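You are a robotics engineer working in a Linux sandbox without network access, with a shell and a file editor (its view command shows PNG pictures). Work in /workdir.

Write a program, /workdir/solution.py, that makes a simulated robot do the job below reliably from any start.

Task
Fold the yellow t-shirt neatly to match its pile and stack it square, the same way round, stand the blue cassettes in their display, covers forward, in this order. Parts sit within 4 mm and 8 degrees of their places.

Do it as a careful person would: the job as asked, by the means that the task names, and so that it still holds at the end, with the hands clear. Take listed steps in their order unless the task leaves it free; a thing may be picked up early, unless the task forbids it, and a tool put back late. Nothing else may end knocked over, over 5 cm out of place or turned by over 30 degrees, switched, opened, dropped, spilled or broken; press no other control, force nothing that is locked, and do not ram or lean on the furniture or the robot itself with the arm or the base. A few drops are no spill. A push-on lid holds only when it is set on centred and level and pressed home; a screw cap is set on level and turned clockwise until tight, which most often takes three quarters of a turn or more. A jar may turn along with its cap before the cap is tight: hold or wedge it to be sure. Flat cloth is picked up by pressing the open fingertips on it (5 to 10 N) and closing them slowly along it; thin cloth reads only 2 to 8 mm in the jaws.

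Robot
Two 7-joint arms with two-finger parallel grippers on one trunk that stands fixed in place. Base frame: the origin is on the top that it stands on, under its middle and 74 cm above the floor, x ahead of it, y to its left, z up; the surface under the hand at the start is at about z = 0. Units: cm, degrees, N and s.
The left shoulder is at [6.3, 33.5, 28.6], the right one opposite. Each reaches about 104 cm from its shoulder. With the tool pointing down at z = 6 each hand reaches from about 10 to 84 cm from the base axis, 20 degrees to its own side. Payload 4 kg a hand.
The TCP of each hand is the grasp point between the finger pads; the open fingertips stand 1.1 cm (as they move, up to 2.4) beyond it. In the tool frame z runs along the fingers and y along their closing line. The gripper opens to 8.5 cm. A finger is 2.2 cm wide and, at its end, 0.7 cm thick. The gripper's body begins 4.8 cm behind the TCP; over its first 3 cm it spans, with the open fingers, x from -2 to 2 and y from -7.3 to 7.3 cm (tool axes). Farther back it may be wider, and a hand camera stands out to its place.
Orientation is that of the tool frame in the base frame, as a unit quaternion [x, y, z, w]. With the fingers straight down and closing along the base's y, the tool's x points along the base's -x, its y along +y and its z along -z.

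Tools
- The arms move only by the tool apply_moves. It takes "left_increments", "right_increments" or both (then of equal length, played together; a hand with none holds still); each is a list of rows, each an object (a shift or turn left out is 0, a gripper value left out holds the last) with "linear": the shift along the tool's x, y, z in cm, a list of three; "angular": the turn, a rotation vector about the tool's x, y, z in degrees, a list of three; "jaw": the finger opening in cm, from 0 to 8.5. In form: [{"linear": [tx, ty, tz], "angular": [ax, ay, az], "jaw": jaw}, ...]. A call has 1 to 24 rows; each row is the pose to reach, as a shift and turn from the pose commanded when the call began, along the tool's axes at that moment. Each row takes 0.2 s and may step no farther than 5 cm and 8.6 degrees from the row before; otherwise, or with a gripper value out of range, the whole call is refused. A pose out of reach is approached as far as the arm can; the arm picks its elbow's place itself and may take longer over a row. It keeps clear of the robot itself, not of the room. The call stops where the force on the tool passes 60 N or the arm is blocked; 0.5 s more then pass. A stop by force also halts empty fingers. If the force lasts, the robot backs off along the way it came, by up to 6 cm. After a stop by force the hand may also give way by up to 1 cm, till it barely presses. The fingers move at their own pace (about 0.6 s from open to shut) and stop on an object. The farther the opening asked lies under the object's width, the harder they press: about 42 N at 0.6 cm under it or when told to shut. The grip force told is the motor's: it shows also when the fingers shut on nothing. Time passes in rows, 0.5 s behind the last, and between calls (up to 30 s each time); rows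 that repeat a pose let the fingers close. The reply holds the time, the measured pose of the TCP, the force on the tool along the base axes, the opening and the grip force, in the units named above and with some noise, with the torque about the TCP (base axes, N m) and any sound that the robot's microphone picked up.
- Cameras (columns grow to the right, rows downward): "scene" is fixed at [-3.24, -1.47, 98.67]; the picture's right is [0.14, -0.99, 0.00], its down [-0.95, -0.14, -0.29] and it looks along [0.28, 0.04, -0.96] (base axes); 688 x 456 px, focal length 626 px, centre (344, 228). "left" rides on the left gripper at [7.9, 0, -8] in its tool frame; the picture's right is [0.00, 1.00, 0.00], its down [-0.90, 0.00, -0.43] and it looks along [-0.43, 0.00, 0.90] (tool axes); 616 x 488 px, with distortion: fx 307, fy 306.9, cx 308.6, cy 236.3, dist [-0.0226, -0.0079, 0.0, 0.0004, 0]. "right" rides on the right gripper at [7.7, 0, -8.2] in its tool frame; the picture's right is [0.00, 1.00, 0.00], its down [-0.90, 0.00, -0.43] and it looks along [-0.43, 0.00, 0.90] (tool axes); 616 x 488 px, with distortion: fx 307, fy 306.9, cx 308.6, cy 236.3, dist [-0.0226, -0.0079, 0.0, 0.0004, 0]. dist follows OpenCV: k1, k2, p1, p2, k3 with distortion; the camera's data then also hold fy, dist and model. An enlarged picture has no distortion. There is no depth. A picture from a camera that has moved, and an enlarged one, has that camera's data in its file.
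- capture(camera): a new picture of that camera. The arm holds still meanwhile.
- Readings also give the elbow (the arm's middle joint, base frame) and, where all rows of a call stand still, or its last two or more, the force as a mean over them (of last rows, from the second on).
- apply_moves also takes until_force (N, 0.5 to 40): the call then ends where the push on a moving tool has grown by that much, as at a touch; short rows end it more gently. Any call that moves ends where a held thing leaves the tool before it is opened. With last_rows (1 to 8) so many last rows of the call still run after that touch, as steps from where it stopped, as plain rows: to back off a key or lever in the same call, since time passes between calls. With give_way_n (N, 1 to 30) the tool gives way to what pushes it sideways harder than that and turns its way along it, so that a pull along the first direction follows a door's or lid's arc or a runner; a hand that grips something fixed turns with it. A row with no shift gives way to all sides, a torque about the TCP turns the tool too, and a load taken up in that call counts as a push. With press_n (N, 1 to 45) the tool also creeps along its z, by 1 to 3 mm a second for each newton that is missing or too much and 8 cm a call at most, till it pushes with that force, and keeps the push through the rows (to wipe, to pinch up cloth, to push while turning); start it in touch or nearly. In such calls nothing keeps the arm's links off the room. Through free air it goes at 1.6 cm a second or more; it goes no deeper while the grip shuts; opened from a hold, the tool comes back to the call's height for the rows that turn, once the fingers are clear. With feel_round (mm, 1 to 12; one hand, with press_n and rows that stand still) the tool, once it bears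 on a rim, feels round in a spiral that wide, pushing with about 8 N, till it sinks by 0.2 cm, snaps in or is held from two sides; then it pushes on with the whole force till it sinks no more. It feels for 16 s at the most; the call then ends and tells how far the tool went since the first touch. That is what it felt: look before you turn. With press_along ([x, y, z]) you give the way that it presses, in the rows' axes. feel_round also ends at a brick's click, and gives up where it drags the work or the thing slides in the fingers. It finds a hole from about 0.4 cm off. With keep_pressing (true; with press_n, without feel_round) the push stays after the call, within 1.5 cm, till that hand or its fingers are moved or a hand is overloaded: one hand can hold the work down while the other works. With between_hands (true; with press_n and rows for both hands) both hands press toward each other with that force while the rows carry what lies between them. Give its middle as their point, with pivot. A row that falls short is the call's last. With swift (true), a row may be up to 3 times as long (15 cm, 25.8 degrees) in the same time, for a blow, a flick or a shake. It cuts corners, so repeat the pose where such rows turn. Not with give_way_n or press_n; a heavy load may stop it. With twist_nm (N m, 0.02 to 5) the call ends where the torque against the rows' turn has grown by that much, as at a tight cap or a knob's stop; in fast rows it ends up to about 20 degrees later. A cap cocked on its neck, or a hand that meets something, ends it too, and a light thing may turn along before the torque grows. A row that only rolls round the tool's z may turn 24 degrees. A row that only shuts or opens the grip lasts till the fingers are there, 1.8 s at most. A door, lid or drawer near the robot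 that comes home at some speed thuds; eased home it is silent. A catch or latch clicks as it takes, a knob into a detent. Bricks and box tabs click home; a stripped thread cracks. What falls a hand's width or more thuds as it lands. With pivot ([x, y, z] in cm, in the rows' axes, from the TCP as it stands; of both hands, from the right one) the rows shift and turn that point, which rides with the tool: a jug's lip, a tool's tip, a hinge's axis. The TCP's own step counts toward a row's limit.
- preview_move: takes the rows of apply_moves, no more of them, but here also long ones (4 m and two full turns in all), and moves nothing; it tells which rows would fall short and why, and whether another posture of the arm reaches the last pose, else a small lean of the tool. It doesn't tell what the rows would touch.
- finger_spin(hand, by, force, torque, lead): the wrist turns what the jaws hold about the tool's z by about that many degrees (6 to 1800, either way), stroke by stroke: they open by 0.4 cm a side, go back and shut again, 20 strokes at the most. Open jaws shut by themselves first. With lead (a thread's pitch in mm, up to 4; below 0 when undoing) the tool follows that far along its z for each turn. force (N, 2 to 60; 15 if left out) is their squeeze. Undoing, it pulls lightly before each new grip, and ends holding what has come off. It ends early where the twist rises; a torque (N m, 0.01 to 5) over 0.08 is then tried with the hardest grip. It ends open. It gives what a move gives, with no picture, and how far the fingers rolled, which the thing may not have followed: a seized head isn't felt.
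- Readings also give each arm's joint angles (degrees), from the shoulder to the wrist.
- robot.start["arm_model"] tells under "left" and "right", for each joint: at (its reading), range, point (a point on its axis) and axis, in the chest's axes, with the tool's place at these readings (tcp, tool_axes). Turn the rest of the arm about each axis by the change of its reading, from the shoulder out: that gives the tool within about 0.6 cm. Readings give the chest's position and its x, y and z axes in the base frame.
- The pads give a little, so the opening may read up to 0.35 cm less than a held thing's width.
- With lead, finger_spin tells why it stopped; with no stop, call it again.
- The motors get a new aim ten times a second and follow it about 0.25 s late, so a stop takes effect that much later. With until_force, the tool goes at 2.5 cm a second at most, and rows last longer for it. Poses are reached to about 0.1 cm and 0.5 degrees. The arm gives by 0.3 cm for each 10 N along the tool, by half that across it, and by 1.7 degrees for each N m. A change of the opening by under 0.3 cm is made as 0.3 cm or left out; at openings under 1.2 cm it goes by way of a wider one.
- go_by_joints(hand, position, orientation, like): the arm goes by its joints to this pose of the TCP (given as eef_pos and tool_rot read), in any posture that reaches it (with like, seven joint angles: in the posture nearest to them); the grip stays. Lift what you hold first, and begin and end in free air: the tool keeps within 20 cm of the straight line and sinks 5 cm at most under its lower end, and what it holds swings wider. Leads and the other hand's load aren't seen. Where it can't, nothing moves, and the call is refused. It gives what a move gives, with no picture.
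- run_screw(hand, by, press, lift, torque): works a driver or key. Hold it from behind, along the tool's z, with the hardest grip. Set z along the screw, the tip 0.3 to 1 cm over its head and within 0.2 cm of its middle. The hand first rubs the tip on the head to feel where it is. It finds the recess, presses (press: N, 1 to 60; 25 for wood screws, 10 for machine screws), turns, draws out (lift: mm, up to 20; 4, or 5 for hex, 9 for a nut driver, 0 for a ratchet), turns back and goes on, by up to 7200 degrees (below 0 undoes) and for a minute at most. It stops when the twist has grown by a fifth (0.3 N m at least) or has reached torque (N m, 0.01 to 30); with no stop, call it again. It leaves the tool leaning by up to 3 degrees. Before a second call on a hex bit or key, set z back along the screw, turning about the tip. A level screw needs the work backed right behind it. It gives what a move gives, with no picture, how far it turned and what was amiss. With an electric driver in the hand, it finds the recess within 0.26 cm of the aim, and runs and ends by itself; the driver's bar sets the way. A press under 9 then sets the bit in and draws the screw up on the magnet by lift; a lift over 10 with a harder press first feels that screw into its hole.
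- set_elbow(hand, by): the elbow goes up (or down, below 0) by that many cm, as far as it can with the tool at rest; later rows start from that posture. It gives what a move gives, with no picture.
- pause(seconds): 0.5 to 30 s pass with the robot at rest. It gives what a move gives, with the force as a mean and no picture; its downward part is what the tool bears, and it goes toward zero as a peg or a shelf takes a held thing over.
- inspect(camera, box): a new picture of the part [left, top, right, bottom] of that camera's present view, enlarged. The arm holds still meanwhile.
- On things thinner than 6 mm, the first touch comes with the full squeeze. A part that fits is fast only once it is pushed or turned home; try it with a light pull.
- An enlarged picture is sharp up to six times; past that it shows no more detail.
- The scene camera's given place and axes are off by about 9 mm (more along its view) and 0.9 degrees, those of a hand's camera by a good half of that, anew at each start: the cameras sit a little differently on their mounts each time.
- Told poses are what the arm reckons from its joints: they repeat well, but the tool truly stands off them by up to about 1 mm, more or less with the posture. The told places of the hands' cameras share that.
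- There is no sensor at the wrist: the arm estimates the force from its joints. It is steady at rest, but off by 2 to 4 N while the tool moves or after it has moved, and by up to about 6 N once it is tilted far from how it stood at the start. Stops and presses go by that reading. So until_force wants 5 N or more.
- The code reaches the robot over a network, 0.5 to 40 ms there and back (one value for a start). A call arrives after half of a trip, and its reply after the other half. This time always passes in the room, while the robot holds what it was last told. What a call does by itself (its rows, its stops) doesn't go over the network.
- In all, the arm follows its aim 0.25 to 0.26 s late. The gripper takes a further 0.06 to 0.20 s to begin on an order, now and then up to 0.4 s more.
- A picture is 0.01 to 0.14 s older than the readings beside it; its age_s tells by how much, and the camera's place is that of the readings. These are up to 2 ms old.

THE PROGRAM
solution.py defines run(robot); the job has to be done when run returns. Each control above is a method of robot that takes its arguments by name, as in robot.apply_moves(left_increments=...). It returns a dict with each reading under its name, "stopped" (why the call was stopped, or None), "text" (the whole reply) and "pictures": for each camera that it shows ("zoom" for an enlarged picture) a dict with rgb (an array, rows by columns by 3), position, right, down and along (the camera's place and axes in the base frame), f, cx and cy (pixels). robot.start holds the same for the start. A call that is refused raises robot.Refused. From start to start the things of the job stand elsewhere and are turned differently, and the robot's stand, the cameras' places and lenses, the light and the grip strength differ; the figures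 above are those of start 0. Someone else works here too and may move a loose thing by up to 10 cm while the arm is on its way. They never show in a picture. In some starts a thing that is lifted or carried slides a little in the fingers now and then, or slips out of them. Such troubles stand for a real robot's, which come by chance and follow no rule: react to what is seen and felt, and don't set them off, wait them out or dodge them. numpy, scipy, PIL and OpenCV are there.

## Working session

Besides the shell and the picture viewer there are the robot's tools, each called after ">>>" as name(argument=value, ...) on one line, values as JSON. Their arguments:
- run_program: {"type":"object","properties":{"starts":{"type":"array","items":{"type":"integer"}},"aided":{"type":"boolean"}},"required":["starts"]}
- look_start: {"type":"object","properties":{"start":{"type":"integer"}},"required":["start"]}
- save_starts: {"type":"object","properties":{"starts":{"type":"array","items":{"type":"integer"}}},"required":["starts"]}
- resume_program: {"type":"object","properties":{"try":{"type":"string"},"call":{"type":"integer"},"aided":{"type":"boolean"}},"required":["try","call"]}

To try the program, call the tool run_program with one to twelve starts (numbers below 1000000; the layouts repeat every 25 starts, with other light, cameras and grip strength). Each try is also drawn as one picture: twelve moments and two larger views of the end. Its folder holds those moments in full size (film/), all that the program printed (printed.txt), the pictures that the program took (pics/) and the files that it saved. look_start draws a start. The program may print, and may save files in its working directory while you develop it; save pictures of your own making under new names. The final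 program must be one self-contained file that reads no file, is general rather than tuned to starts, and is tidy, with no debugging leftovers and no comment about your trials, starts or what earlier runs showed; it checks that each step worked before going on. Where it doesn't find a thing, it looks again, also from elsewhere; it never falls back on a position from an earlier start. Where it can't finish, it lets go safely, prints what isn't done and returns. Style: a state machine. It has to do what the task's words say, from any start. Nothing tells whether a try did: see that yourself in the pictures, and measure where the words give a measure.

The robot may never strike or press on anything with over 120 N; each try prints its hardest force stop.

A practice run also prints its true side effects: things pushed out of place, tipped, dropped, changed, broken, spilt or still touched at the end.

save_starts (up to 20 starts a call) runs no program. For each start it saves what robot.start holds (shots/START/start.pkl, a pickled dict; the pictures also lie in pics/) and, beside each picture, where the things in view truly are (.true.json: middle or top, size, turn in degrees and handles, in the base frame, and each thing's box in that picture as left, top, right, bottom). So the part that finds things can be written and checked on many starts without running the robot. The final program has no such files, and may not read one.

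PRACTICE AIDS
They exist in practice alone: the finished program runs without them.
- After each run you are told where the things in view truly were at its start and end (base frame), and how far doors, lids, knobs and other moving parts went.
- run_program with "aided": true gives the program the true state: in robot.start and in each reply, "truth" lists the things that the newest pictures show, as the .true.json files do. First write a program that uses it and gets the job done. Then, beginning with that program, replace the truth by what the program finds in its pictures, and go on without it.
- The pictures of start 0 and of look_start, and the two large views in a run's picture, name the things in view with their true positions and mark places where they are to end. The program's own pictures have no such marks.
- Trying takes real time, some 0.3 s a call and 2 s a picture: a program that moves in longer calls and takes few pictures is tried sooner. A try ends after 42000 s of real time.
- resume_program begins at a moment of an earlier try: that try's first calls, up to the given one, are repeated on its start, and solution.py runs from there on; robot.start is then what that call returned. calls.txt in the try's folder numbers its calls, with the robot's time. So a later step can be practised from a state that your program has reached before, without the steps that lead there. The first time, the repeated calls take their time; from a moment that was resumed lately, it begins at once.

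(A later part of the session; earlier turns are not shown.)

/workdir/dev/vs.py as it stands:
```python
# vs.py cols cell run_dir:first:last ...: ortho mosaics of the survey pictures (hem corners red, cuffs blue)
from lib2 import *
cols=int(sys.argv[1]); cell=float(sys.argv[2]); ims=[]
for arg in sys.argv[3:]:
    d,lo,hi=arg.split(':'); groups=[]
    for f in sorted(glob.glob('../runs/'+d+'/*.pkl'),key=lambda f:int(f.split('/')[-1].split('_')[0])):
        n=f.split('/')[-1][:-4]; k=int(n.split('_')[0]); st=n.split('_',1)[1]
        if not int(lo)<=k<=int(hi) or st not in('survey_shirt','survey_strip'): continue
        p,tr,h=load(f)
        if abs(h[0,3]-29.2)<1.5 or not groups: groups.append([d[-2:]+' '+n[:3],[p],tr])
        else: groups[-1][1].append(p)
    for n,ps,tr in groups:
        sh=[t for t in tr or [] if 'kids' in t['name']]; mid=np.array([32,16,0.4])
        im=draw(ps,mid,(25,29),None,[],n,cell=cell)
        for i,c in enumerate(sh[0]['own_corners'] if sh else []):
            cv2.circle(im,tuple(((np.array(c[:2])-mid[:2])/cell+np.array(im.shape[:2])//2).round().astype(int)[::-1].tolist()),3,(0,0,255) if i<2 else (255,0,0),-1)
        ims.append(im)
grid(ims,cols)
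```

```bash
cd /workdir; python3 -m pyflakes solution.py 2>/dev/null | head; python3 -c "
import re;s=open('solution.py').read()
print(len(s.splitlines())); print(sorted(set(re.findall(r'self\.(\w+)',s))-set(re.findall(r'def (\w+)',s))))"
```

```text
1270
['arms', 'at', 'calibrated', 'cassette', 'clear', 'ends', 'face', 'filled', 'free_spots', 'grey', 'held', 'lens', 'mount', 'panel', 'pictures', 'pile', 'place', 'reading', 'recovery', 'red', 'rgb', 'robot', 'seated', 'shade', 'spreadings', 'stand', 'stretched', 'survey', 'table_shade', 'told', 'undone', 'visits', 'warm']
```

>>> run_program(starts=[12,13,14,15,16,17,18,19,20,21,22,23], aided=true)

```text
start 12: the program ran to its end; ended at 339 s after 126 calls; force stops 0; side effects: kids tee is still touched; picture: runs/020_start12/film.png
truly, at the start (base frame, cm): yellow kids t-shirt middle [29.3, 20.9, 3.2], its own corners (two of the hem, then the upper outer ends) [[21.4, 20.5, 0.1], [28.6, 21.4, 0.1], [34.2, 11.1, 0.1], [23.8, 28.6, 0.1]], the middle of its top edge [37.7, 18.7, 0.5], 20% lying open; stepped cassette stand middle [24.5, -21.6, 4.4], turned 97.0 degrees; blue album cassette middle [42.2, -26.1, 4.4], turned -174.0 degrees; blue album cassette middle [41.6, -21.7, 4.4], turned -172.0 degrees; blue album cassette middle [41.1, -17.4, 4.4], turned -173.0 degrees; blue album cassette middle [40.6, -13.0, 4.4], turned -174.0 degrees; white tape board middle [31.7, -20.7, 0.5], turned 97.0 degrees
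truly, at the end (base frame, cm): yellow kids t-shirt middle [29.4, 4.5, 22.5], its own corners (two of the hem, then the upper outer ends) [[49.3, 0.0, 32.2], [31.7, 5.5, 12.4], [10.3, 10.3, 32.6], [40.2, 4.8, 5.0]], the middle of its top edge [16.5, 4.5, 12.3], 20% lying open; stepped cassette stand middle [24.5, -21.6, 4.4], turned 97.0 degrees; blue album cassette middle [42.2, -26.1, 4.4], turned -174.0 degrees; blue album cassette middle [41.6, -21.7, 4.4], turned -172.0 degrees; blue album cassette middle [41.1, -17.4, 4.4], turned -173.0 degrees; blue album cassette middle [40.6, -13.0, 4.4], turned -174.0 degrees; white tape board middle [31.7, -20.7, 0.5], turned 97.0 degrees
killed in stretch_shirt

start 13: the program ran to its end; ended at 327 s after 119 calls; force stops 0; side effects: kids tee is still touched; picture: runs/020_start13/film.png
truly, at the start (base frame, cm): yellow kids t-shirt middle [28.7, 19.1, 3.2], its own corners (two of the hem, then the upper outer ends) [[36.6, 19.5, 0.1], [29.4, 18.6, 0.1], [23.8, 28.9, 0.1], [34.2, 11.4, 0.1]], the middle of its top edge [20.3, 21.3, 0.5], 20% lying open; stepped cassette stand middle [22.4, -19.2, 4.4], turned 95.0 degrees; blue album cassette middle [39.9, -24.4, 4.4], turned -176.0 degrees; blue album cassette middle [39.5, -20.1, 4.4], turned -174.0 degrees; blue album cassette middle [39.2, -15.7, 4.4], turned -175.0 degrees; blue album cassette middle [38.8, -11.3, 4.4], turned -176.0 degrees; white tape board middle [29.6, -18.7, 0.5], turned 95.0 degrees
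truly, at the end (base frame, cm): yellow kids t-shirt middle [43.9, 7.6, 2.1], its own corners (two of the hem, then the upper outer ends) [[38.0, 8.8, 3.0], [39.2, -0.3, 4.7], [48.5, 12.3, 0.5], [49.7, 14.3, 0.0]], the middle of its top edge [34.5, 12.0, 0.3], 25% lying open; stepped cassette stand middle [22.4, -19.2, 4.4], turned 95.0 degrees; blue album cassette middle [39.9, -24.4, 4.4], turned -176.0 degrees; blue album cassette middle [39.5, -20.1, 4.4], turned -174.0 degrees; blue album cassette middle [39.2, -15.7, 4.4], turned -175.0 degrees; blue album cassette middle [38.8, -11.3, 4.4], turned -176.0 degrees; white tape board middle [29.6, -18.7, 0.5], turned 95.0 degrees
stretch_shirt: a hand fell short of its goal
killed in open_shirt

start 14: the program ran to its end; ended at 352 s after 128 calls; force stops 0; side effects: kids tee is still touched; picture: runs/020_start14/film.png
truly, at the start (base frame, cm): yellow kids t-shirt middle [29.3, 20.9, 3.2], its own corners (two of the hem, then the upper outer ends) [[21.4, 20.5, 0.1], [28.6, 21.4, 0.1], [34.2, 11.1, 0.1], [23.8, 28.6, 0.1]], the middle of its top edge [37.7, 18.7, 0.5], 20% lying open; stepped cassette stand middle [24.6, -19.1, 4.4], turned 88.0 degrees; blue album cassette middle [41.4, -26.2, 4.4], turned 177.0 degrees; blue album cassette middle [41.5, -21.8, 4.4], turned 179.0 degrees; blue album cassette middle [41.6, -17.4, 4.4], turned 178.0 degrees; blue album cassette middle [41.8, -13.0, 4.4], turned 177.0 degrees; white tape board middle [31.8, -19.3, 0.5], turned 88.0 degrees; pink polishing cloth middle [13.8, -53.6, 1.8], its own corners [[14.8, -64.8, 0.1], [13.1, -55.4, 0.1], [4.8, -47.8, 0.1], [23.6, -52.1, 0.1]], 32% lying open
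truly, at the end (base frame, cm): yellow kids t-shirt middle [38.3, 27.0, -0.2], its own corners (two of the hem, then the upper outer ends) [[36.4, 16.9, 1.1], [23.7, 38.7, 2.3], [22.9, 17.0, 1.0], [56.4, 30.7, -12.3]], the middle of its top edge [47.1, 14.6, 0.2], 48% lying open; stepped cassette stand middle [24.6, -19.1, 4.4], turned 88.0 degrees; blue album cassette middle [41.4, -26.2, 4.4], turned 177.0 degrees; blue album cassette middle [41.5, -21.8, 4.4], turned 179.0 degrees; blue album cassette middle [41.6, -17.4, 4.4], turned 178.0 degrees; blue album cassette middle [41.8, -13.0, 4.4], turned 177.0 degrees; folded yellow t-shirt middle [32.3, 58.1, 1.9], turned 85.0 degrees; black shirt board middle [32.8, 57.7, 0.5], turned 86.0 degrees; folded yellow t-shirt middle [33.3, 58.1, 4.0], turned 87.0 degrees; white tape board middle [31.8, -19.3, 0.5], turned 88.0 degrees
open_shirt: a hand fell short of its goal
killed in open_shirt

start 15: the program ran to its end; ended at 323 s after 120 calls; force stops 0; side effects: kids tee is still touched; picture: runs/020_start15/film.png
truly, at the start (base frame, cm): yellow kids t-shirt middle [28.7, 19.1, 3.2], its own corners (two of the hem, then the upper outer ends) [[36.6, 19.5, 0.1], [29.4, 18.6, 0.1], [23.8, 28.9, 0.1], [34.2, 11.4, 0.1]], the middle of its top edge [20.3, 21.3, 0.5], 20% lying open; stepped cassette stand middle [24.4, -21.9, 4.4], turned 98.0 degrees; blue album cassette middle [42.1, -26.2, 4.4], turned -173.0 degrees; blue album cassette middle [41.5, -21.9, 4.4], turned -171.0 degrees; blue album cassette middle [40.9, -17.5, 4.4], turned -172.0 degrees; blue album cassette middle [40.3, -13.2, 4.4], turned -173.0 degrees; white tape board middle [31.5, -21.0, 0.5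], turned 98.0 degrees
truly, at the end (base frame, cm): yellow kids t-shirt middle [34.5, 27.7, 0.9], its own corners (two of the hem, then the upper outer ends) [[18.8, 14.0, 1.0], [15.3, 38.1, 0.4], [31.1, 21.8, 0.1], [52.0, 14.7, -1.1]], the middle of its top edge [50.9, 33.8, 0.3], 54% lying open; stepped cassette stand middle [24.4, -21.9, 4.4], turned 98.0 degrees; blue album cassette middle [42.1, -26.2, 4.4], turned -173.0 degrees; blue album cassette middle [41.5, -21.9, 4.4], turned -171.0 degrees; blue album cassette middle [40.9, -17.5, 4.4], turned -172.0 degrees; blue album cassette middle [40.3, -13.2, 4.4], turned -173.0 degrees; folded yellow t-shirt middle [34.1, 56.5, 4.0], turned 93.0 degrees; folded yellow t-shirt middle [33.0, 56.0, 1.9], turned 90.0 degrees; white tape board middle [31.5, -21.0, 0.5], turned 98.0 degrees; black shirt board middle [33.6, 56.0, 0.5], turned 92.0 degrees
stretch_shirt: stopped in row 6 (left hand): the held thing left the tool; the commanded pose is now the measured one
killed in open_shirt

start 16: the program ran to its end; ended at 322 s after 127 calls; force stops 0; side effects: none; picture: runs/020_start16/film.png
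truly, at the start (base frame, cm): yellow kids t-shirt middle [29.3, 20.9, 3.2], its own corners (two of the hem, then the upper outer ends) [[21.4, 20.5, 0.1], [28.6, 21.4, 0.1], [34.2, 11.1, 0.1], [23.8, 28.6, 0.1]], the middle of its top edge [37.7, 18.7, 0.5], 20% lying open; stepped cassette stand middle [22.4, -23.2, 4.4], turned 99.0 degrees; blue album cassette middle [40.2, -27.1, 4.4], turned -172.0 degrees; blue album cassette middle [39.5, -22.8, 4.4], turned -170.0 degrees; blue album cassette middle [38.8, -18.4, 4.4], turned -171.0 degrees; blue album cassette middle [38.2, -14.1, 4.4], turned -172.0 degrees; white tape board middle [29.5, -22.1, 0.5], turned 99.0 degrees
truly, at the end (base frame, cm): yellow kids t-shirt middle [34.4, 28.8, 1.0], its own corners (two of the hem, then the upper outer ends) [[54.8, 32.2, -6.8], [41.0, 13.6, 0.2], [23.6, 36.9, 0.9], [31.1, 19.9, 0.1]], the middle of its top edge [22.6, 38.8, 3.6], 39% lying open; stepped cassette stand middle [22.4, -23.2, 4.4], turned 99.0 degrees; blue album cassette middle [40.2, -27.1, 4.4], turned -172.0 degrees; blue album cassette middle [39.5, -22.8, 4.4], turned -170.0 degrees; blue album cassette middle [38.8, -18.4, 4.4], turned -171.0 degrees; blue album cassette middle [38.2, -14.1, 4.4], turned -172.0 degrees; folded yellow t-shirt middle [33.1, 56.6, 4.0], turned 81.0 degrees; folded yellow t-shirt middle [32.1, 56.9, 1.9], turned 79.0 degrees; black shirt board middle [32.5, 56.2, 0.5], turned 80.0 degrees; box leaflet middle [-19.5, 48.0, 23.5], turned 90.0 degrees
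killed in stretch_shirt

start 17: the program ran to its end; ended at 368 s after 138 calls; force stops 0; side effects: kids tee is still touched; picture: runs/020_start17/film.png
truly, at the start (base frame, cm): yellow kids t-shirt middle [28.7, 19.1, 3.2], its own corners (two of the hem, then the upper outer ends) [[36.6, 19.5, 0.1], [29.4, 18.6, 0.1], [23.8, 28.9, 0.1], [34.2, 11.4, 0.1]], the middle of its top edge [20.3, 21.3, 0.5], 20% lying open; stepped cassette stand middle [22.4, -20.7, 4.4], turned 91.0 degrees; blue album cassette middle [39.4, -27.1, 4.4], turned 180.0 degrees; blue album cassette middle [39.4, -22.7, 4.4], turned -178.0 degrees; blue album cassette middle [39.3, -18.3, 4.4], turned -179.0 degrees; blue album cassette middle [39.3, -13.9, 4.4], turned 180.0 degrees; white tape board middle [29.6, -20.6, 0.5], turned 91.0 degrees
truly, at the end (base frame, cm): yellow kids t-shirt middle [44.0, 7.8, 2.6], its own corners (two of the hem, then the upper outer ends) [[40.3, 6.6, 0.2], [38.9, 0.9, 4.4], [38.3, 6.3, 0.1], [45.1, 12.1, 0.1]], the middle of its top edge [42.3, 19.6, 0.4], 24% lying open; stepped cassette stand middle [22.4, -20.7, 4.4], turned 91.0 degrees; blue album cassette middle [39.4, -27.1, 4.4], turned 180.0 degrees; blue album cassette middle [39.4, -22.7, 4.4], turned -178.0 degrees; blue album cassette middle [39.3, -18.3, 4.4], turned -179.0 degrees; blue album cassette middle [39.3, -13.9, 4.4], turned 180.0 degrees; white tape board middle [29.6, -20.6, 0.5], turned 91.0 degrees; black shirt board middle [27.5, 52.3, 0.5], turned 93.0 degrees; folded yellow t-shirt middle [26.8, 52.2, 1.9], turned 92.0 degrees; folded yellow t-shirt middle [28.0, 52.8, 4.0], turned 94.0 degrees
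killed in open_shirt

start 18: the program ran to its end; ended at 303 s after 106 calls; force stops 0; side effects: none; picture: runs/020_start18/film.png
truly, at the start (base frame, cm): yellow kids t-shirt middle [28.7, 19.1, 3.2], its own corners (two of the hem, then the upper outer ends) [[36.6, 19.5, 0.1], [29.4, 18.6, 0.1], [23.8, 28.9, 0.1], [34.2, 11.4, 0.1]], the middle of its top edge [20.3, 21.3, 0.5], 20% lying open; stepped cassette stand middle [23.3, -21.4, 4.4], turned 95.0 degrees; blue album cassette middle [40.8, -26.4, 4.4], turned -176.0 degrees; blue album cassette middle [40.4, -22.0, 4.4], turned -174.0 degrees; blue album cassette middle [40.0, -17.7, 4.4], turned -175.0 degrees; blue album cassette middle [39.7, -13.3, 4.4], turned -176.0 degrees; white tape board middle [30.5, -20.7, 0.5], turned 95.0 degrees
truly, at the end (base frame, cm): yellow kids t-shirt middle [43.0, 5.6, 2.3], its own corners (two of the hem, then the upper outer ends) [[47.6, 12.6, 0.3], [51.2, 16.0, -2.7], [38.4, 5.4, 0.1], [41.5, -1.8, 0.1]], the middle of its top edge [36.5, 2.8, 3.3], 22% lying open; stepped cassette stand middle [23.3, -21.4, 4.4], turned 95.0 degrees; blue album cassette middle [40.8, -26.4, 4.4], turned -176.0 degrees; blue album cassette middle [40.4, -22.0, 4.4], turned -174.0 degrees; blue album cassette middle [40.0, -17.7, 4.4], turned -175.0 degrees; blue album cassette middle [39.7, -13.3, 4.4], turned -176.0 degrees; white tape board middle [30.5, -20.7, 0.5], turned 95.0 degrees; pink polishing cloth middle [13.8, -53.6, 1.8], its own corners [[14.8, -64.8, 0.1], [13.1, -55.4, 0.1], [4.8, -47.8, 0.1], [23.6, -52.1, 0.1]], 32% lying open
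killed in unstack_shirt

start 19: the program ran to its end; ended at 341 s after 130 calls; force stops 0; side effects: none; picture: runs/020_start19/film.png
truly, at the start (base frame, cm): yellow kids t-shirt middle [29.3, 20.9, 3.2], its own corners (two of the hem, then the upper outer ends) [[21.4, 20.5, 0.1], [28.6, 21.4, 0.1], [34.2, 11.1, 0.1], [23.8, 28.6, 0.1]], the middle of its top edge [37.7, 18.7, 0.5], 20% lying open; stepped cassette stand middle [24.6, -18.9, 4.4], turned 92.0 degrees; blue album cassette middle [41.9, -24.8, 4.4], turned -179.0 degrees; blue album cassette middle [41.7, -20.4, 4.4], turned -177.0 degrees; blue album cassette middle [41.5, -16.0, 4.4], turned -178.0 degrees; blue album cassette middle [41.4, -11.6, 4.4], turned -179.0 degrees; white tape board middle [31.8, -18.6, 0.5], turned 92.0 degrees
truly, at the end (base frame, cm): yellow kids t-shirt middle [23.5, 9.0, 0.9], its own corners (two of the hem, then the upper outer ends) [[9.6, 28.0, 0.3], [29.1, 18.9, 1.5], [19.5, -1.7, 0.1], [43.9, 19.3, 0.8]], the middle of its top edge [32.9, -4.6, 0.2], 57% lying open; stepped cassette stand middle [24.6, -18.9, 4.4], turned 92.0 degrees; blue album cassette middle [41.9, -24.8, 4.4], turned -179.0 degrees; blue album cassette middle [41.7, -20.4, 4.4], turned -177.0 degrees; blue album cassette middle [41.5, -16.0, 4.4], turned -178.0 degrees; blue album cassette middle [41.4, -11.6, 4.4], turned -179.0 degrees; white tape board middle [31.8, -18.6, 0.5], turned 92.0 degrees; folded yellow t-shirt middle [23.2, 58.3, 4.0], turned 102.0 degrees; folded yellow t-shirt middle [22.2, 57.0, 1.9], turned 99.0 degrees; black shirt board middle [22.8, 57.7, 0.5], turned 101.0 degrees; pink polishing cloth middle [13.8, -53.6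, 1.8], its own corners [[14.8, -64.8, 0.1], [13.1, -55.4, 0.1], [4.8, -47.8, 0.1], [23.6, -52.1, 0.1]], 32% lying open
open_shirt: a hand fell short of its goal
killed in survey_shirt

start 20: the program ran to its end; ended at 345 s after 140 calls; force stops 0; side effects: none; picture: runs/020_start20/film.png
truly, at the start (base frame, cm): yellow kids t-shirt middle [29.3, 20.9, 3.2], its own corners (two of the hem, then the upper outer ends) [[21.4, 20.5, 0.1], [28.6, 21.4, 0.1], [34.2, 11.1, 0.1], [23.8, 28.6, 0.1]], the middle of its top edge [37.7, 18.7, 0.5], 20% lying open; stepped cassette stand middle [22.6, -18.9, 4.4], turned 84.0 degrees; blue album cassette middle [38.9, -27.1, 4.4], turned 173.0 degrees; blue album cassette middle [39.3, -22.7, 4.4], turned 175.0 degrees; blue album cassette middle [39.7, -18.3, 4.4], turned 174.0 degrees; blue album cassette middle [40.1, -14.0, 4.4], turned 173.0 degrees; white tape board middle [29.8, -19.6, 0.5], turned 84.0 degrees
truly, at the end (base frame, cm): yellow kids t-shirt middle [31.3, 27.9, 1.5], its own corners (two of the hem, then the upper outer ends) [[35.7, 26.7, 0.2], [51.6, 31.4, 1.0], [34.4, 16.4, 0.1], [22.3, 39.6, 1.6]], the middle of its top edge [23.9, 23.8, 0.6], 40% lying open; stepped cassette stand middle [22.6, -18.9, 4.4], turned 84.0 degrees; blue album cassette middle [38.9, -27.1, 4.4], turned 173.0 degrees; blue album cassette middle [39.3, -22.7, 4.4], turned 175.0 degrees; blue album cassette middle [39.7, -18.3, 4.4], turned 174.0 degrees; blue album cassette middle [40.1, -14.0, 4.4], turned 173.0 degrees; folded yellow t-shirt middle [33.4, 51.3, 4.0], turned 82.0 degrees; folded yellow t-shirt middle [32.4, 51.7, 1.9], turned 79.0 degrees; black shirt board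 middle [32.8, 50.9, 0.5], turned 81.0 degrees; box leaflet middle [-19.5, 48.0, 23.5], turned 90.0 degrees
killed in stretch_shirt

start 21: the program ran to its end; ended at 333 s after 113 calls; force stops 0; side effects: kids tee is still touched; picture: runs/020_start21/film.png
truly, at the start (base frame, cm): yellow kids t-shirt middle [29.3, 20.9, 3.2], its own corners (two of the hem, then the upper outer ends) [[21.4, 20.5, 0.1], [28.6, 21.4, 0.1], [34.2, 11.1, 0.1], [23.8, 28.6, 0.1]], the middle of its top edge [37.7, 18.7, 0.5], 20% lying open; stepped cassette stand middle [22.4, -22.2, 4.4], turned 97.0 degrees; blue album cassette middle [40.1, -26.8, 4.4], turned -174.0 degrees; blue album cassette middle [39.6, -22.4, 4.4], turned -172.0 degrees; blue album cassette middle [39.1, -18.0, 4.4], turned -173.0 degrees; blue album cassette middle [38.5, -13.7, 4.4], turned -174.0 degrees; white tape board middle [29.6, -21.4, 0.5], turned 97.0 degrees
truly, at the end (base frame, cm): yellow kids t-shirt middle [27.0, 4.7, 18.7], its own corners (two of the hem, then the upper outer ends) [[15.9, 8.8, 31.6], [15.5, 2.3, 14.8], [44.3, 1.2, 32.5], [15.5, 3.2, 0.5]], the middle of its top edge [38.5, -1.0, 9.9], 17% lying open; stepped cassette stand middle [22.4, -22.2, 4.4], turned 97.0 degrees; blue album cassette middle [40.1, -26.8, 4.4], turned -174.0 degrees; blue album cassette middle [39.6, -22.4, 4.4], turned -172.0 degrees; blue album cassette middle [39.1, -18.0, 4.4], turned -173.0 degrees; blue album cassette middle [38.5, -13.7, 4.4], turned -174.0 degrees; white tape board middle [29.6, -21.4, 0.5], turned 97.0 degrees
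stretch_shirt: a hand does not hold the cloth
stretch_shirt: a hand does not hold the cloth
killed in stretch_shirt

start 22: the program ran to its end; ended at 346 s after 132 calls; force stops 0; side effects: kids tee is still touched; picture: runs/020_start22/film.png
truly, at the start (base frame, cm): yellow kids t-shirt middle [29.3, 20.9, 3.2], its own corners (two of the hem, then the upper outer ends) [[21.4, 20.5, 0.1], [28.6, 21.4, 0.1], [34.2, 11.1, 0.1], [23.8, 28.6, 0.1]], the middle of its top edge [37.7, 18.7, 0.5], 20% lying open; stepped cassette stand middle [22.8, -19.5, 4.4], turned 88.0 degrees; blue album cassette middle [39.5, -26.7, 4.4], turned 177.0 degrees; blue album cassette middle [39.7, -22.3, 4.4], turned 179.0 degrees; blue album cassette middle [39.8, -17.9, 4.4], turned 178.0 degrees; blue album cassette middle [39.9, -13.5, 4.4], turned 177.0 degrees; white tape board middle [30.0, -19.8, 0.5], turned 88.0 degrees; pink polishing cloth middle [13.8, -53.6, 1.8], its own corners [[14.8, -64.8, 0.1], [13.1, -55.4, 0.1], [4.8, -47.8, 0.1], [23.6, -52.1, 0.1]], 32% lying open
truly, at the end (base frame, cm): yellow kids t-shirt middle [33.1, 28.2, 1.3], its own corners (two of the hem, then the upper outer ends) [[49.8, 36.4, 0.5], [36.5, 16.8, 0.1], [24.9, 38.3, 0.2], [36.6, 13.9, 0.1]], the middle of its top edge [19.5, 29.9, 0.2], 35% lying open; stepped cassette stand middle [22.8, -19.5, 4.4], turned 88.0 degrees; blue album cassette middle [39.5, -26.7, 4.4], turned 177.0 degrees; blue album cassette middle [39.7, -22.3, 4.4], turned 179.0 degrees; blue album cassette middle [39.8, -17.9, 4.4], turned 178.0 degrees; blue album cassette middle [39.9, -13.5, 4.4], turned 177.0 degrees; folded yellow t-shirt middle [22.6, 54.9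, 1.9], turned 93.0 degrees; black shirt board middle [23.4, 55.2, 0.5], turned 95.0 degrees; folded yellow t-shirt middle [23.8, 55.8, 4.0], turned 96.0 degrees; white tape board middle [30.0, -19.8, 0.5], turned 88.0 degrees
killed in open_shirt

start 23: the program ran to its end; ended at 333 s after 120 calls; force stops 0; side effects: kids tee is still touched; picture: runs/020_start23/film.png
truly, at the start (base frame, cm): yellow kids t-shirt middle [28.7, 19.1, 3.2], its own corners (two of the hem, then the upper outer ends) [[36.6, 19.5, 0.1], [29.4, 18.6, 0.1], [23.8, 28.9, 0.1], [34.2, 11.4, 0.1]], the middle of its top edge [20.3, 21.3, 0.5], 20% lying open; stepped cassette stand middle [20.9, -19.9, 4.4], turned 88.0 degrees; blue album cassette middle [37.6, -27.1, 4.4], turned 177.0 degrees; blue album cassette middle [37.8, -22.7, 4.4], turned 179.0 degrees; blue album cassette middle [37.9, -18.3, 4.4], turned 178.0 degrees; blue album cassette middle [38.1, -13.9, 4.4], turned 177.0 degrees; white tape board middle [28.1, -20.2, 0.5], turned 88.0 degrees
truly, at the end (base frame, cm): yellow kids t-shirt middle [42.2, 4.1, 3.4], its own corners (two of the hem, then the upper outer ends) [[41.7, 9.8, 2.2], [40.0, 17.6, 0.2], [50.2, 9.3, 1.1], [35.1, 2.2, 5.3]], the middle of its top edge [39.5, 0.7, 1.1], 21% lying open; stepped cassette stand middle [20.9, -19.9, 4.4], turned 88.0 degrees; blue album cassette middle [37.6, -27.1, 4.4], turned 177.0 degrees; blue album cassette middle [37.8, -22.7, 4.4], turned 179.0 degrees; blue album cassette middle [37.9, -18.3, 4.4], turned 178.0 degrees; blue album cassette middle [38.1, -13.9, 4.4], turned 177.0 degrees; white tape board middle [28.1, -20.2, 0.5], turned 88.0 degrees
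stretch_shirt: a hand does not hold the cloth
open_shirt: a hand fell short of its goal
open_shirt: stopped in row 5 (right hand): the held thing left the tool; the commanded pose is now the measured one
open_shirt: a hand fell short of its goal
killed in open_shirt
```

```bash
cd /workdir/dev; for s in $(seq 12 23); do echo "== $s $(grep '^V ' ../runs/020_start$s/log.txt | cut -c3-)"; grep -h "^layers\|^strip\|^stack" ../runs/020_start$s/log.txt | cut -c1-130; done; python3 t23.py 020 $(seq 12 23)
```

```text
== 12 {'jaw': 6, 'force': 7, 'inset': 1.6, 'lift': 0, 'turn': (13.5, 12.5)}
strip [ 33.02  37.   -88.57] [24.61 43.83  0.3 ] 2.119306575026032 6.298000937011988 [24.57 -3.43]
strip [ 30.65  37.15 -90.72] [17.58 44.39  0.3 ] 0.21497539350853678 2.632286548451031 [24.5   1.69]
layers 0 [0.64, 0.75]
stack -1.8479361151060276 21.851946088578558 -9.073279135801398 12.798278015537601 [2.27 1.5 ]
== 13 {'jaw': 6, 'force': 7, 'inset': 2.4, 'lift': 0, 'turn': (17, 14.5)}
strip [ 35.86  35.2  -92.86] [28.58 41.26  2.69] 0.3295890082738655 3.1561818783995577 [21.29 -2.88]
== 14 {'jaw': 8.4, 'force': 7, 'inset': 1.6, 'lift': 0, 'turn': (20, 13.5)}
strip [ 33.    37.33 -87.85] [25.   43.98  0.22] 1.1943180161960676 5.333562081159545 [24.58 -3.31]
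strip [ 30.66  37.4  -89.27] [16.97 44.37  0.16] -0.0012890578996955782 2.1530379674883626 [24.79  1.12]
layers 0 [0.68, 0.64]
stack -1.5687058548529524 22.186826451998595 -9.50449520536887 11.592517095205276 [2.81 1.26]
== 15 {'jaw': 8.4, 'force': 7, 'inset': 2.4, 'lift': 0, 'turn': (17, 14.5)}
== 16 {'jaw': 6, 'force': 15, 'inset': 1.6, 'lift': 0, 'turn': (17, 14.5)}
strip [ 34.3  37.2 -90. ] [25.2 43.8  0.6] 1.100000000000005 5.500000000000002 [24.2 -2.5]
strip [ 32.23  37.02 -92.86] [17.68 43.94  0.3 ] 0.03982532744290168 2.62659388513649 [24.41  1.7 ]
layers 0 [0.75, 0.68]
stack -2.614957460755827 21.794210716643747 -10.946170854219737 12.586427909072247 [1.97 1.47]
== 17 {'jaw': 6, 'force': 15, 'inset': 2.4, 'lift': 0, 'turn': (20, 13.5)}
== 18 {'jaw': 8.4, 'force': 15, 'inset': 1.6, 'lift': 0, 'turn': (17, 14.5)}
strip [ 33.03  36.86 -88.51] [24.89 43.48  0.27] 1.4619457083324399 6.901155097027269 [25.1  -3.65]
strip [ 30.46  36.87 -90.72] [16.84 44.13  0.3 ] 0.42245918447050634 2.227318185368615 [25.29  0.74]
layers 0 [0.75, 0.63]
stack -1.823529012773443 21.784293184910872 -11.35243717016194 10.04006113314126 [1.91 0.48]
== 19 {'jaw': 8.4, 'force': 15, 'inset': 2.4, 'lift': 0, 'turn': (13.5, 12.5)}
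strip [ 33.22  37.51 -87.14] [24.48 44.21  0.45] 1.567916405926029 5.832588892934378 [24.62 -3.6 ]
strip [ 30.62  37.46 -88.57] [17.41 44.39  0.17] 0.19490785569040803 1.7044362017666437 [24.56  2.1 ]
layers 0 [0.73, 0.73]
stack -2.0448261123952003 21.885041766298485 -10.752720645010704 10.243141924176303 [0.81 0.39]
== 20 {'jaw': 4, 'force': 22, 'inset': 2.4, 'lift': 0, 'turn': (20, 13.5)}
strip [ 33.1   37.01 -87.17] [24.84 43.9   0.24] 1.4977789764472664 5.560000734142331 [24.77 -3.46]
strip [ 30.33  36.87 -88.57] [16.83 44.19  0.32] 0.23489536154671598 2.0843175074017495 [25.22  0.48]
layers 0 [0.48, 0.53]
layers 1 [0.64, 0.55]
stack -1.6890031842355668 21.702590709418672 -9.627364453068246 11.811788756937515 [2.39 0.38]
== 21 {'jaw': 4, 'force': 7, 'inset': 2.4, 'lift': 0, 'turn': (17, 14.5)}
== 22 {'jaw': 7, 'force': 4, 'inset': 2.0, 'lift': 0, 'turn': (20, 13.5)}
strip [ 32.8  35.8 -90. ] [23.8 43.6  0.6] 1.5000000000000142 7.499999999999991 [24.  -3.2]
strip [ 30.23  36.01 -92.86] [17.18 44.45  0.4 ] 0.04981285083168352 2.606618838358969 [24.97  1.08]
layers 0 [0.83, 0.81]
stack -1.3290461320354043 21.956998407806914 -9.747116606674046 12.479953688221133 [3.84 1.99]
== 23 {'jaw': 5, 'force': 7, 'inset': 2.0, 'lift': 4, 'turn': (17, 14.5)}
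12 corners [[12.7, -8.9], [11.1, 8.9], [-8.2, 7.9], [-5.4, -12.8]] z [6.5, 6.5, 6.3, 6.0] neck [-9.3 -3. ] top 8.6
14 corners [[11.9, -8.2], [10.6, 8.2], [-8.3, 8.0], [-7.1, -11.9]] z [6.3, 6.9, 6.8, 7.6] neck [-9.6 -2.3] top 8.7
16 corners [[11.6, 8.4], [-7.2, 10.0], [-5.8, -11.1], [13.6, -8.3]] z [6.1, 6.4, 6.1, 7.0] neck [-8.3 -3.8] top 8.8
18 corners [[11.8, -8.3], [12.7, 7.9], [-6.2, 11.3], [-7.3, -9.5]] z [6.5, 6.7, 6.1, 7.4] neck [-8.5  0.2] top 8.4
19 corners [[12.6, -8.1], [12.2, 8.3], [-6.3, 9.3], [-6.1, -10.1]] z [7.2, 6.9, 6.0, 6.2] neck [-8.2 -0.5] top 9.1
20 corners [[11.4, 8.5], [-8.5, 8.6], [-6.7, -12.0], [12.0, -8.7]] z [5.2, 6.0, 5.7, 6.1] neck [-9.1 -0.4] top 8.5
22 corners [[11.8, -8.4], [11.6, 7.3], [-8.6, 8.0], [-6.7, -11.9]] z [7.8, 7.3, 6.3, 6.9] neck [-9.  -2.4] top 8.6
```

View /workdir/dev/v.png

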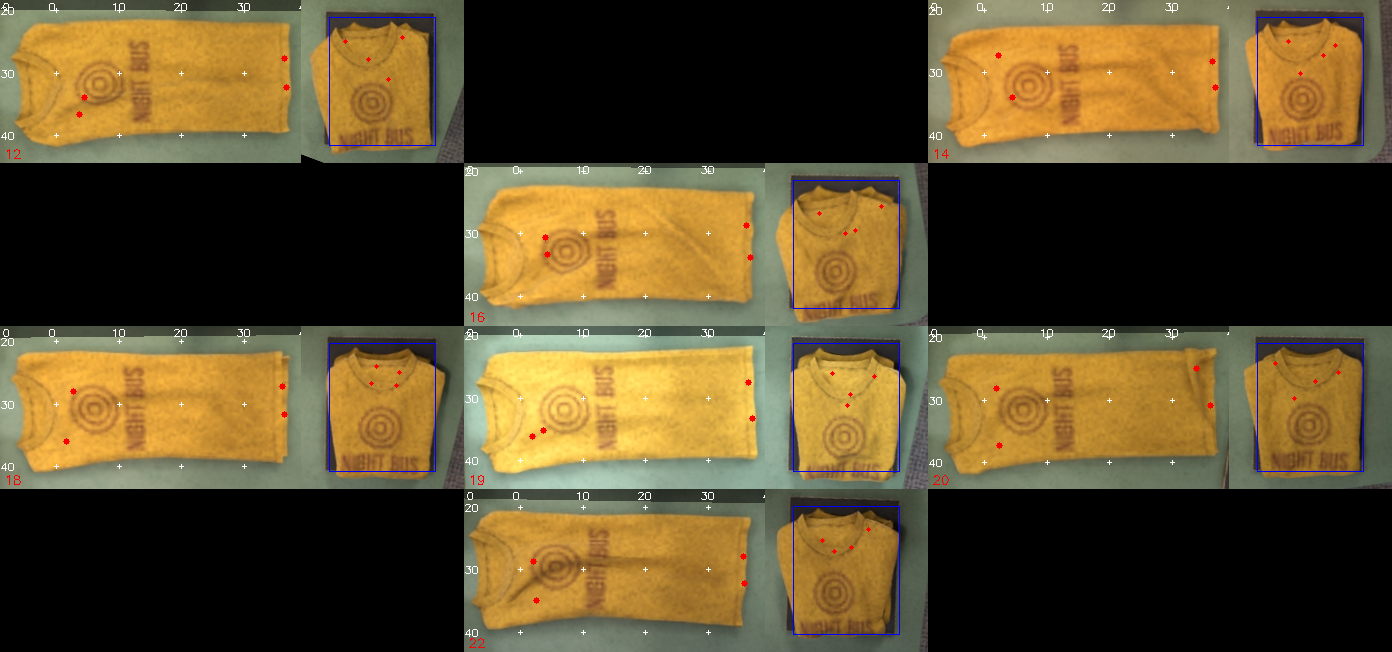

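```bash
cd /workdir/dev
for s in $(seq 12 23); do echo "== $s"; grep -h "^STATE\|^hem\|^body\|TROUBLE\|^span\|^open" ../runs/020_start$s/log.txt | sed 's/STATE //; s/survey_shirt/S/; s/_shirt//; s/^\(span [0-9]*\)\..*/\1/; s/^open \([TF]\)[a-z]* \([TF]\)[a-z]* \(\[[^]]*\]\).*/o\1\2\3/; s/^body \([TF]\)[a-z]* \([TF]\)[a-z]*.*/b\1\2/' | cut -c1-50 | tr '\n' ';' | cut -c20-900; echo; done; python3 vs.py 6 0.25 020_start13:9:70 020_start15:9:70 020_start17:9:70
```

```text
== 12
;S;hem 6;open;oTF[34.1  9.4];stretch;span 50;S;hem 3.2;bFT;spread;S;hem 2.8;bTT;fold_first_side;survey_strip;fold_second_side;survey_strip;stack;survey_stack;unstack;S;hem 6;open;oFF[49.1 15.6];stretch;span 42;S;hem 6;open;oFT[38.9  0.6];stretch;span 47;S;hem 3.9;bFF;open;oFT[17.1 11.4];stretch;

== 13
;S;hem 6;open;oTF[35.7  9.4];stretch;span 46;S;hem 4.9;bFF;open;oFT[49.1  9.8];stretch;span 50;S;hem 6;open;oFT[39.1  7.4];stretch;span 48;S;hem 4.4;bFF;open;oFT[41.7  6.8];stretch;span 55;TROUBLE a hand fell short of its goal;let_go;S;hem 6;open;oFF[29.5 24.8];stretch;span 35;S;hem 6.0;bFT;spread;S;hem 4.1;bTT;fold_first_side;survey_strip;open;oFF[21.7 36.2];

== 14
;S;hem 6;open;oTF[34.1  9.4];stretch;span 50;S;hem 3.0;bFT;spread;S;hem 2.4;bTT;fold_first_side;survey_strip;fold_second_side;survey_strip;stack;survey_stack;unstack;S;hem 6;open;oFF[49.1  9. ];TROUBLE a hand fell short of its goal;let_go;S;hem 6;open;oFF[37.7 15.2];stretch;span 47;S;hem 6;open;oFT[20.9 16.2];

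== 15
;S;hem 6;open;oTF[35.7  9.4];stretch;span 47;S;hem 5.4;bFF;open;oFT[21.7 13.6];stretch;span 42;S;hem 6;open;oFT[40.1  7.2];stretch;TROUBLE stopped in row 6 (left hand): the held thi;let_go;S;hem 6;open;oFF[37.5 24.2];stretch;span 40;S;hem 6;open;oFF[21.3 12.6];stretch;span 42;S;hem 6;open;oFF[37.9 13.6];stretch;span 38;S;hem 6;open;oFF[18.1 13.4];

== 16
;S;hem 6;open;oTF[34.3  9.4];stretch;span 50;S;hem 2.9;bFT;spread;S;hem 1.9;bTT;fold_first_side;survey_strip;fold_second_side;survey_strip;stack;survey_stack;unstack;S;hem 6;open;oFF[49.1  9.8];stretch;span 29;S;hem 6;open;oFF[32.5  4.8];stretch;span 43;

== 17
;S;hem 6;open;oTF[35.7  9. ];stretch;span 50;S;hem 5.2;bFF;spread;S;hem 6;open;oFF[11.3 -4.6];stretch;span 51;S;hem 6;open;oFT[41.1  3.6];stretch;span 47;S;hem 2.0;bFF;spread;S;hem 1.4;bTF;open;oFF[13.1 -4.6];stretch;span 44;S;hem 6;open;oFT[34.5 11.2];stretch;span 32;S;hem 6;open;oFF[18.1 10. ];

== 18
;S;hem 6;open;oTF[35.7  9.4];stretch;span 47;S;hem 6;open;oFT[49.1  9.2];stretch;span 49;S;hem 6;open;oFT[41.1 15.4];stretch;span 42;S;hem 5.1;bFF;spread;S;hem 2.1;bTT;fold_first_side;survey_strip;fold_second_side;survey_strip;stack;survey_stack;unstack;

== 19
;S;hem 6;open;oTF[34.1  9.4];stretch;span 50;S;hem 3.2;bFT;spread;S;hem 2.0;bTT;fold_first_side;survey_strip;fold_second_side;survey_strip;stack;survey_stack;unstack;S;hem 6;open;oFF[33.9 14. ];stretch;span 34;S;hem 3.8;bFF;spread;S;hem 6;open;oFF[ 9.9 27.8];TROUBLE a hand fell short of its goal;let_go;S;

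== 20
;S;hem 6;open;oTF[34.1  9.4];stretch;span 50;S;hem 3.5;bFT;open;oFT[18.3 10. ];stretch;span 43;S;hem 6;open;oFT[44.7  6.2];stretch;span 43;S;hem 3.0;bFF;spread;S;hem 5.5;bTT;fold_first_side;survey_strip;fold_second_side;survey_strip;stack;survey_stack;unstack;S;hem 6;open;oFF[49.1 14. ];stretch;span 40;

== 21
;S;hem 6;open;oTF[33.7  9.6];stretch;TROUBLE a hand does not hold the cloth;let_go;S;hem 6;open;oFF[49.1 25.2];stretch;span 47;S;hem 6;open;oFT[19.1  7.2];stretch;TROUBLE a hand does not hold the cloth;let_go;S;hem 6;open;oFF[41.9 25.6];stretch;span 46;S;hem 6;open;oFT[46.1  6.8];stretch;span 46;S;hem 6;open;oFT[48.7  9.6];stretch;span 47;S;hem 6;open;oFT[25.5 20.4];stretch;

== 22
;S;hem 6;open;oTF[33.7  9.2];stretch;span 51;S;hem 2.7;bFT;spread;S;hem 1.9;bTT;fold_first_side;survey_strip;fold_second_side;survey_strip;stack;survey_stack;unstack;S;hem 6;open;oFF[48.3 11.2];stretch;span 28;S;hem 6;open;oFF[37.9  6. ];stretch;span 48;S;hem 6;open;oFT[36.9 11.2];

== 23
;S;hem 6;open;oTF[35.7  9.2];stretch;TROUBLE a hand does not hold the cloth;let_go;S;hem 6;open;oFF[37.5 22.8];TROUBLE a hand fell short of its goal;let_go;S;hem 6;open;oFF[49.1 -3.4];TROUBLE stopped in row 5 (right hand): the held th;let_go;S;hem 6;open;oFF[32.5 -7. ];TROUBLE a hand fell short of its goal;let_go;S;hem 6;open;oFF[49.1  5.2];stretch;span 44;S;hem 6;open;oFT[34.3 11.4];stretch;span 34;S;hem 6;open;oFF[28.3  6.8];
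```

View /workdir/dev/v.png

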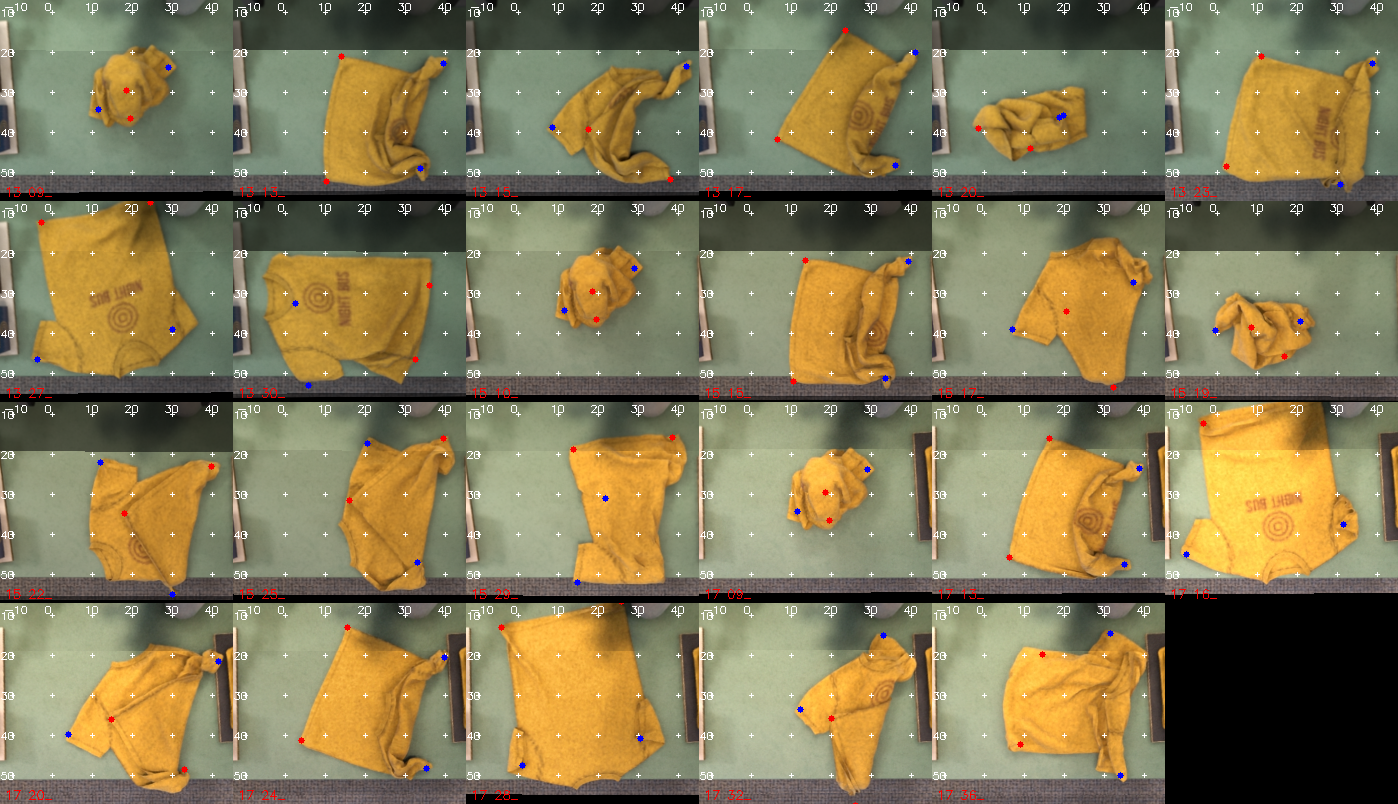

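```bash
cd /workdir/dev; python3 vs.py 7 0.29 020_start18:9:30 020_start20:9:60 020_start21:9:70 020_start23:9:70 020_start12:24:70 020_start14:24:70 020_start16:24:70 020_start22:24:70; for s in 21 23; do grep -B4 -A1 "TROUBLE" ../runs/020_start$s/log.txt | grep -v "pic\|STATE" | cut -c1-250; done; for s in 13 14 19; do grep -B2 "TROUBLE" ../runs/020_start$s/log.txt | grep -v "pic\|STATE" | cut -c1-330; done
```

```text
  . t 77.8 real 1056 l [22.7, 29.3, 0.6, -21.6, -14.3, 5.3] w0.41 e[26, 19, 63]  
  . t 81.2 real 1163 l [12.0, 9.8, 31.6, -15.2, -0.0, -0.0] w0.41 e[5, 40, 70] r [47.9, 0.3, 31.9, -15.3, -0.1, -0.5] w0.41 e[27, -23, 64]  
  . t 85.1 real 1271 l [3.7, 12.1, 31.9, -15.2, 0.2, -0.0] w0.0 e[5, 43, 69] r [56.3, -2.0, 31.9, -15.3, 0.2, -0.4] w0.41 e[32, -21, 59] stopped in row 18 (left hand): the held thing left the tool; the commanded pose is now the EARLY
TROUBLE a hand does not hold the cloth
--
  . t 171.5 real 3383 r [20.5, 8.3, 0.3, 42.7, 0.0, 0.5] w0.36 e[23, -10, 59] l [47.8, 35.1, 0.5, -22.1, 0.1, -0.0] w0.65 e[33, 30, 61]  
  . t 176.0 real 3529 l [10.8, 10.1, 31.9, -14.9, 0.1, 0.1] w0.56 e[2, 40, 70] r [49.1, -0.2, 31.8, -15.5, -0.0, -0.3] w0.36 e[26, -22, 64]  
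  . t 177.9 real 3601 l [7.6, 11.0, 31.8, -14.8, -0.1, -0.1] w0.0 e[1, 41, 69] r [52.5, -1.2, 31.7, -15.2, 0.0, -0.6] w0.36 e[28, -21, 62] stopped in row 8 (left hand): the held thing left the tool; the commanded pose is now the  EARLY
TROUBLE a hand does not hold the cloth
  . t 78.0 real 1085 l [22.2, 21.6, 0.4, -21.7, -10.5, 4.2] w0.52 e[23, 19, 64]  
  . t 80.9 real 1177 l [15.2, 9.2, 31.8, -14.9, -0.2, -0.1] w0.47 e[5, 38, 70] r [44.8, 1.1, 31.7, -14.9, 0.3, -0.4] w0.36 e[23, -22, 65]  
  . t 86.2 real 1317 l [3.8, 12.2, 31.8, -15.1, -0.0, -0.2] w0.0 e[4, 44, 69] r [56.0, -1.9, 31.7, -14.9, 0.1, -0.5] w0.36 e[31, -20, 60] stopped in row 24 (left hand): the held thing left the tool; the commanded pose is now the EARLY
TROUBLE a hand does not hold the cloth
--
  . t 125.6 real 2214 r [38.0, -0.2, 9.0, -49.7, -0.3, -0.4] w0.68 e[21, -15, 64]  
  . t 128.1 real 2318 l [29.3, 15.9, 40.4, 0.1, 9.9, 0.4] w8.48 e[3, 40, 70]  
  . t 130.0 real 2397 l [30.1, 8.0, 31.5, -8.3, 6.1, 0.0] w4.03 e[7, 32, 71]  EARLY left hand out of reach, approached as far as the arm can: row 3 (row 3: the arm would meet the other arm; short by 0.8 cm and 1.0 degrees)
TROUBLE a hand fell short of its goal
--
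  . t 153.4 real 2951 l [26.1, 55.9, 36.1, -0.1, 0.2, -0.2] w8.53 e[-4, 58, 61]  
  . t 156.9 real 2969 r [47.7, -2.7, 1.6, 149.5, -0.3, -0.5] w4.0 e[33, -18, 57]  
  . t 165.6 real 3308 r [47.7, -2.7, 0.5, 149.5, -0.1, -0.2] w0.81 e[33, -18, 57]  
  . t 167.1 real 3351 r [47.6, -2.8, 15.9, 149.5, -0.2, -0.3] w0.0 e[28, -23, 63] stopped in row 5 (right hand): the held thing left the tool; the commanded pose is now the EARLY
TROUBLE stopped in row 5 (right hand): the held thing left the tool; the commanded pose is now the measured one
--
  . t 205.2 real 4067 r [37.9, -0.1, 9.2, -50.1, -0.0, -0.1] w0.44 e[21, -16, 64]  
  . t 208.3 real 4158 l [29.1, 16.1, 40.5, 0.2, 10.1, -0.2] w8.53 e[4, 41, 70]  
  . t 210.3 real 4223 l [30.0, 7.8, 31.6, -8.7, 6.2, -0.0] w4.03 e[7, 32, 71]  EARLY left hand out of reach, approached as far as the arm can: row 3 (row 3: the arm would meet the other arm; short by 0.7 cm and 1.0 degrees)
TROUBLE a hand fell short of its goal
span 55.528587418472185
  . t 167.6 real 3574 l [9.6, 26.8, 17.9, -15.0, -8.1, 13.9] w0.29 e[2, 39, 70] r [60.3, 15.0, 16.6, -15.3, 6.0, 4.8] w0.4 e[34, -10, 49]  EARLY left hand out of reach, approached as far as the arm can: row 7 (row 7: the arm would meet the robot's body; short by 2.3 cm and 6.0 degrees
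TROUBLE a hand fell short of its goal
  . t 267.6 real 5704 l [33.5, 11.5, 23.2, -16.3, 2.5, -0.4] w4.04 e[15, 34, 70]  EARLY left hand out of reach, approached as far as the arm can: row 5 (row 5: the arm would meet the other arm; short by 4.2 cm and 4.0 degrees)
TROUBLE a hand fell short of its goal
  . t 326.6 real 7452 l [26.2, 56.0, 36.0, -0.2, -0.1, 0.0] w8.51 e[5, 33, 71]  
  . t 330.0 real 7463 r [12.7, 22.7, 17.3, -33.7, -0.0, -0.1] w4.03 e[19, -7, 59]  EARLY right hand out of reach, approached as far as the arm can: row 12 (row 12: the arm would meet the other arm; short by 1.8 cm and 4.0 degrees
TROUBLE a hand fell short of its goal
```

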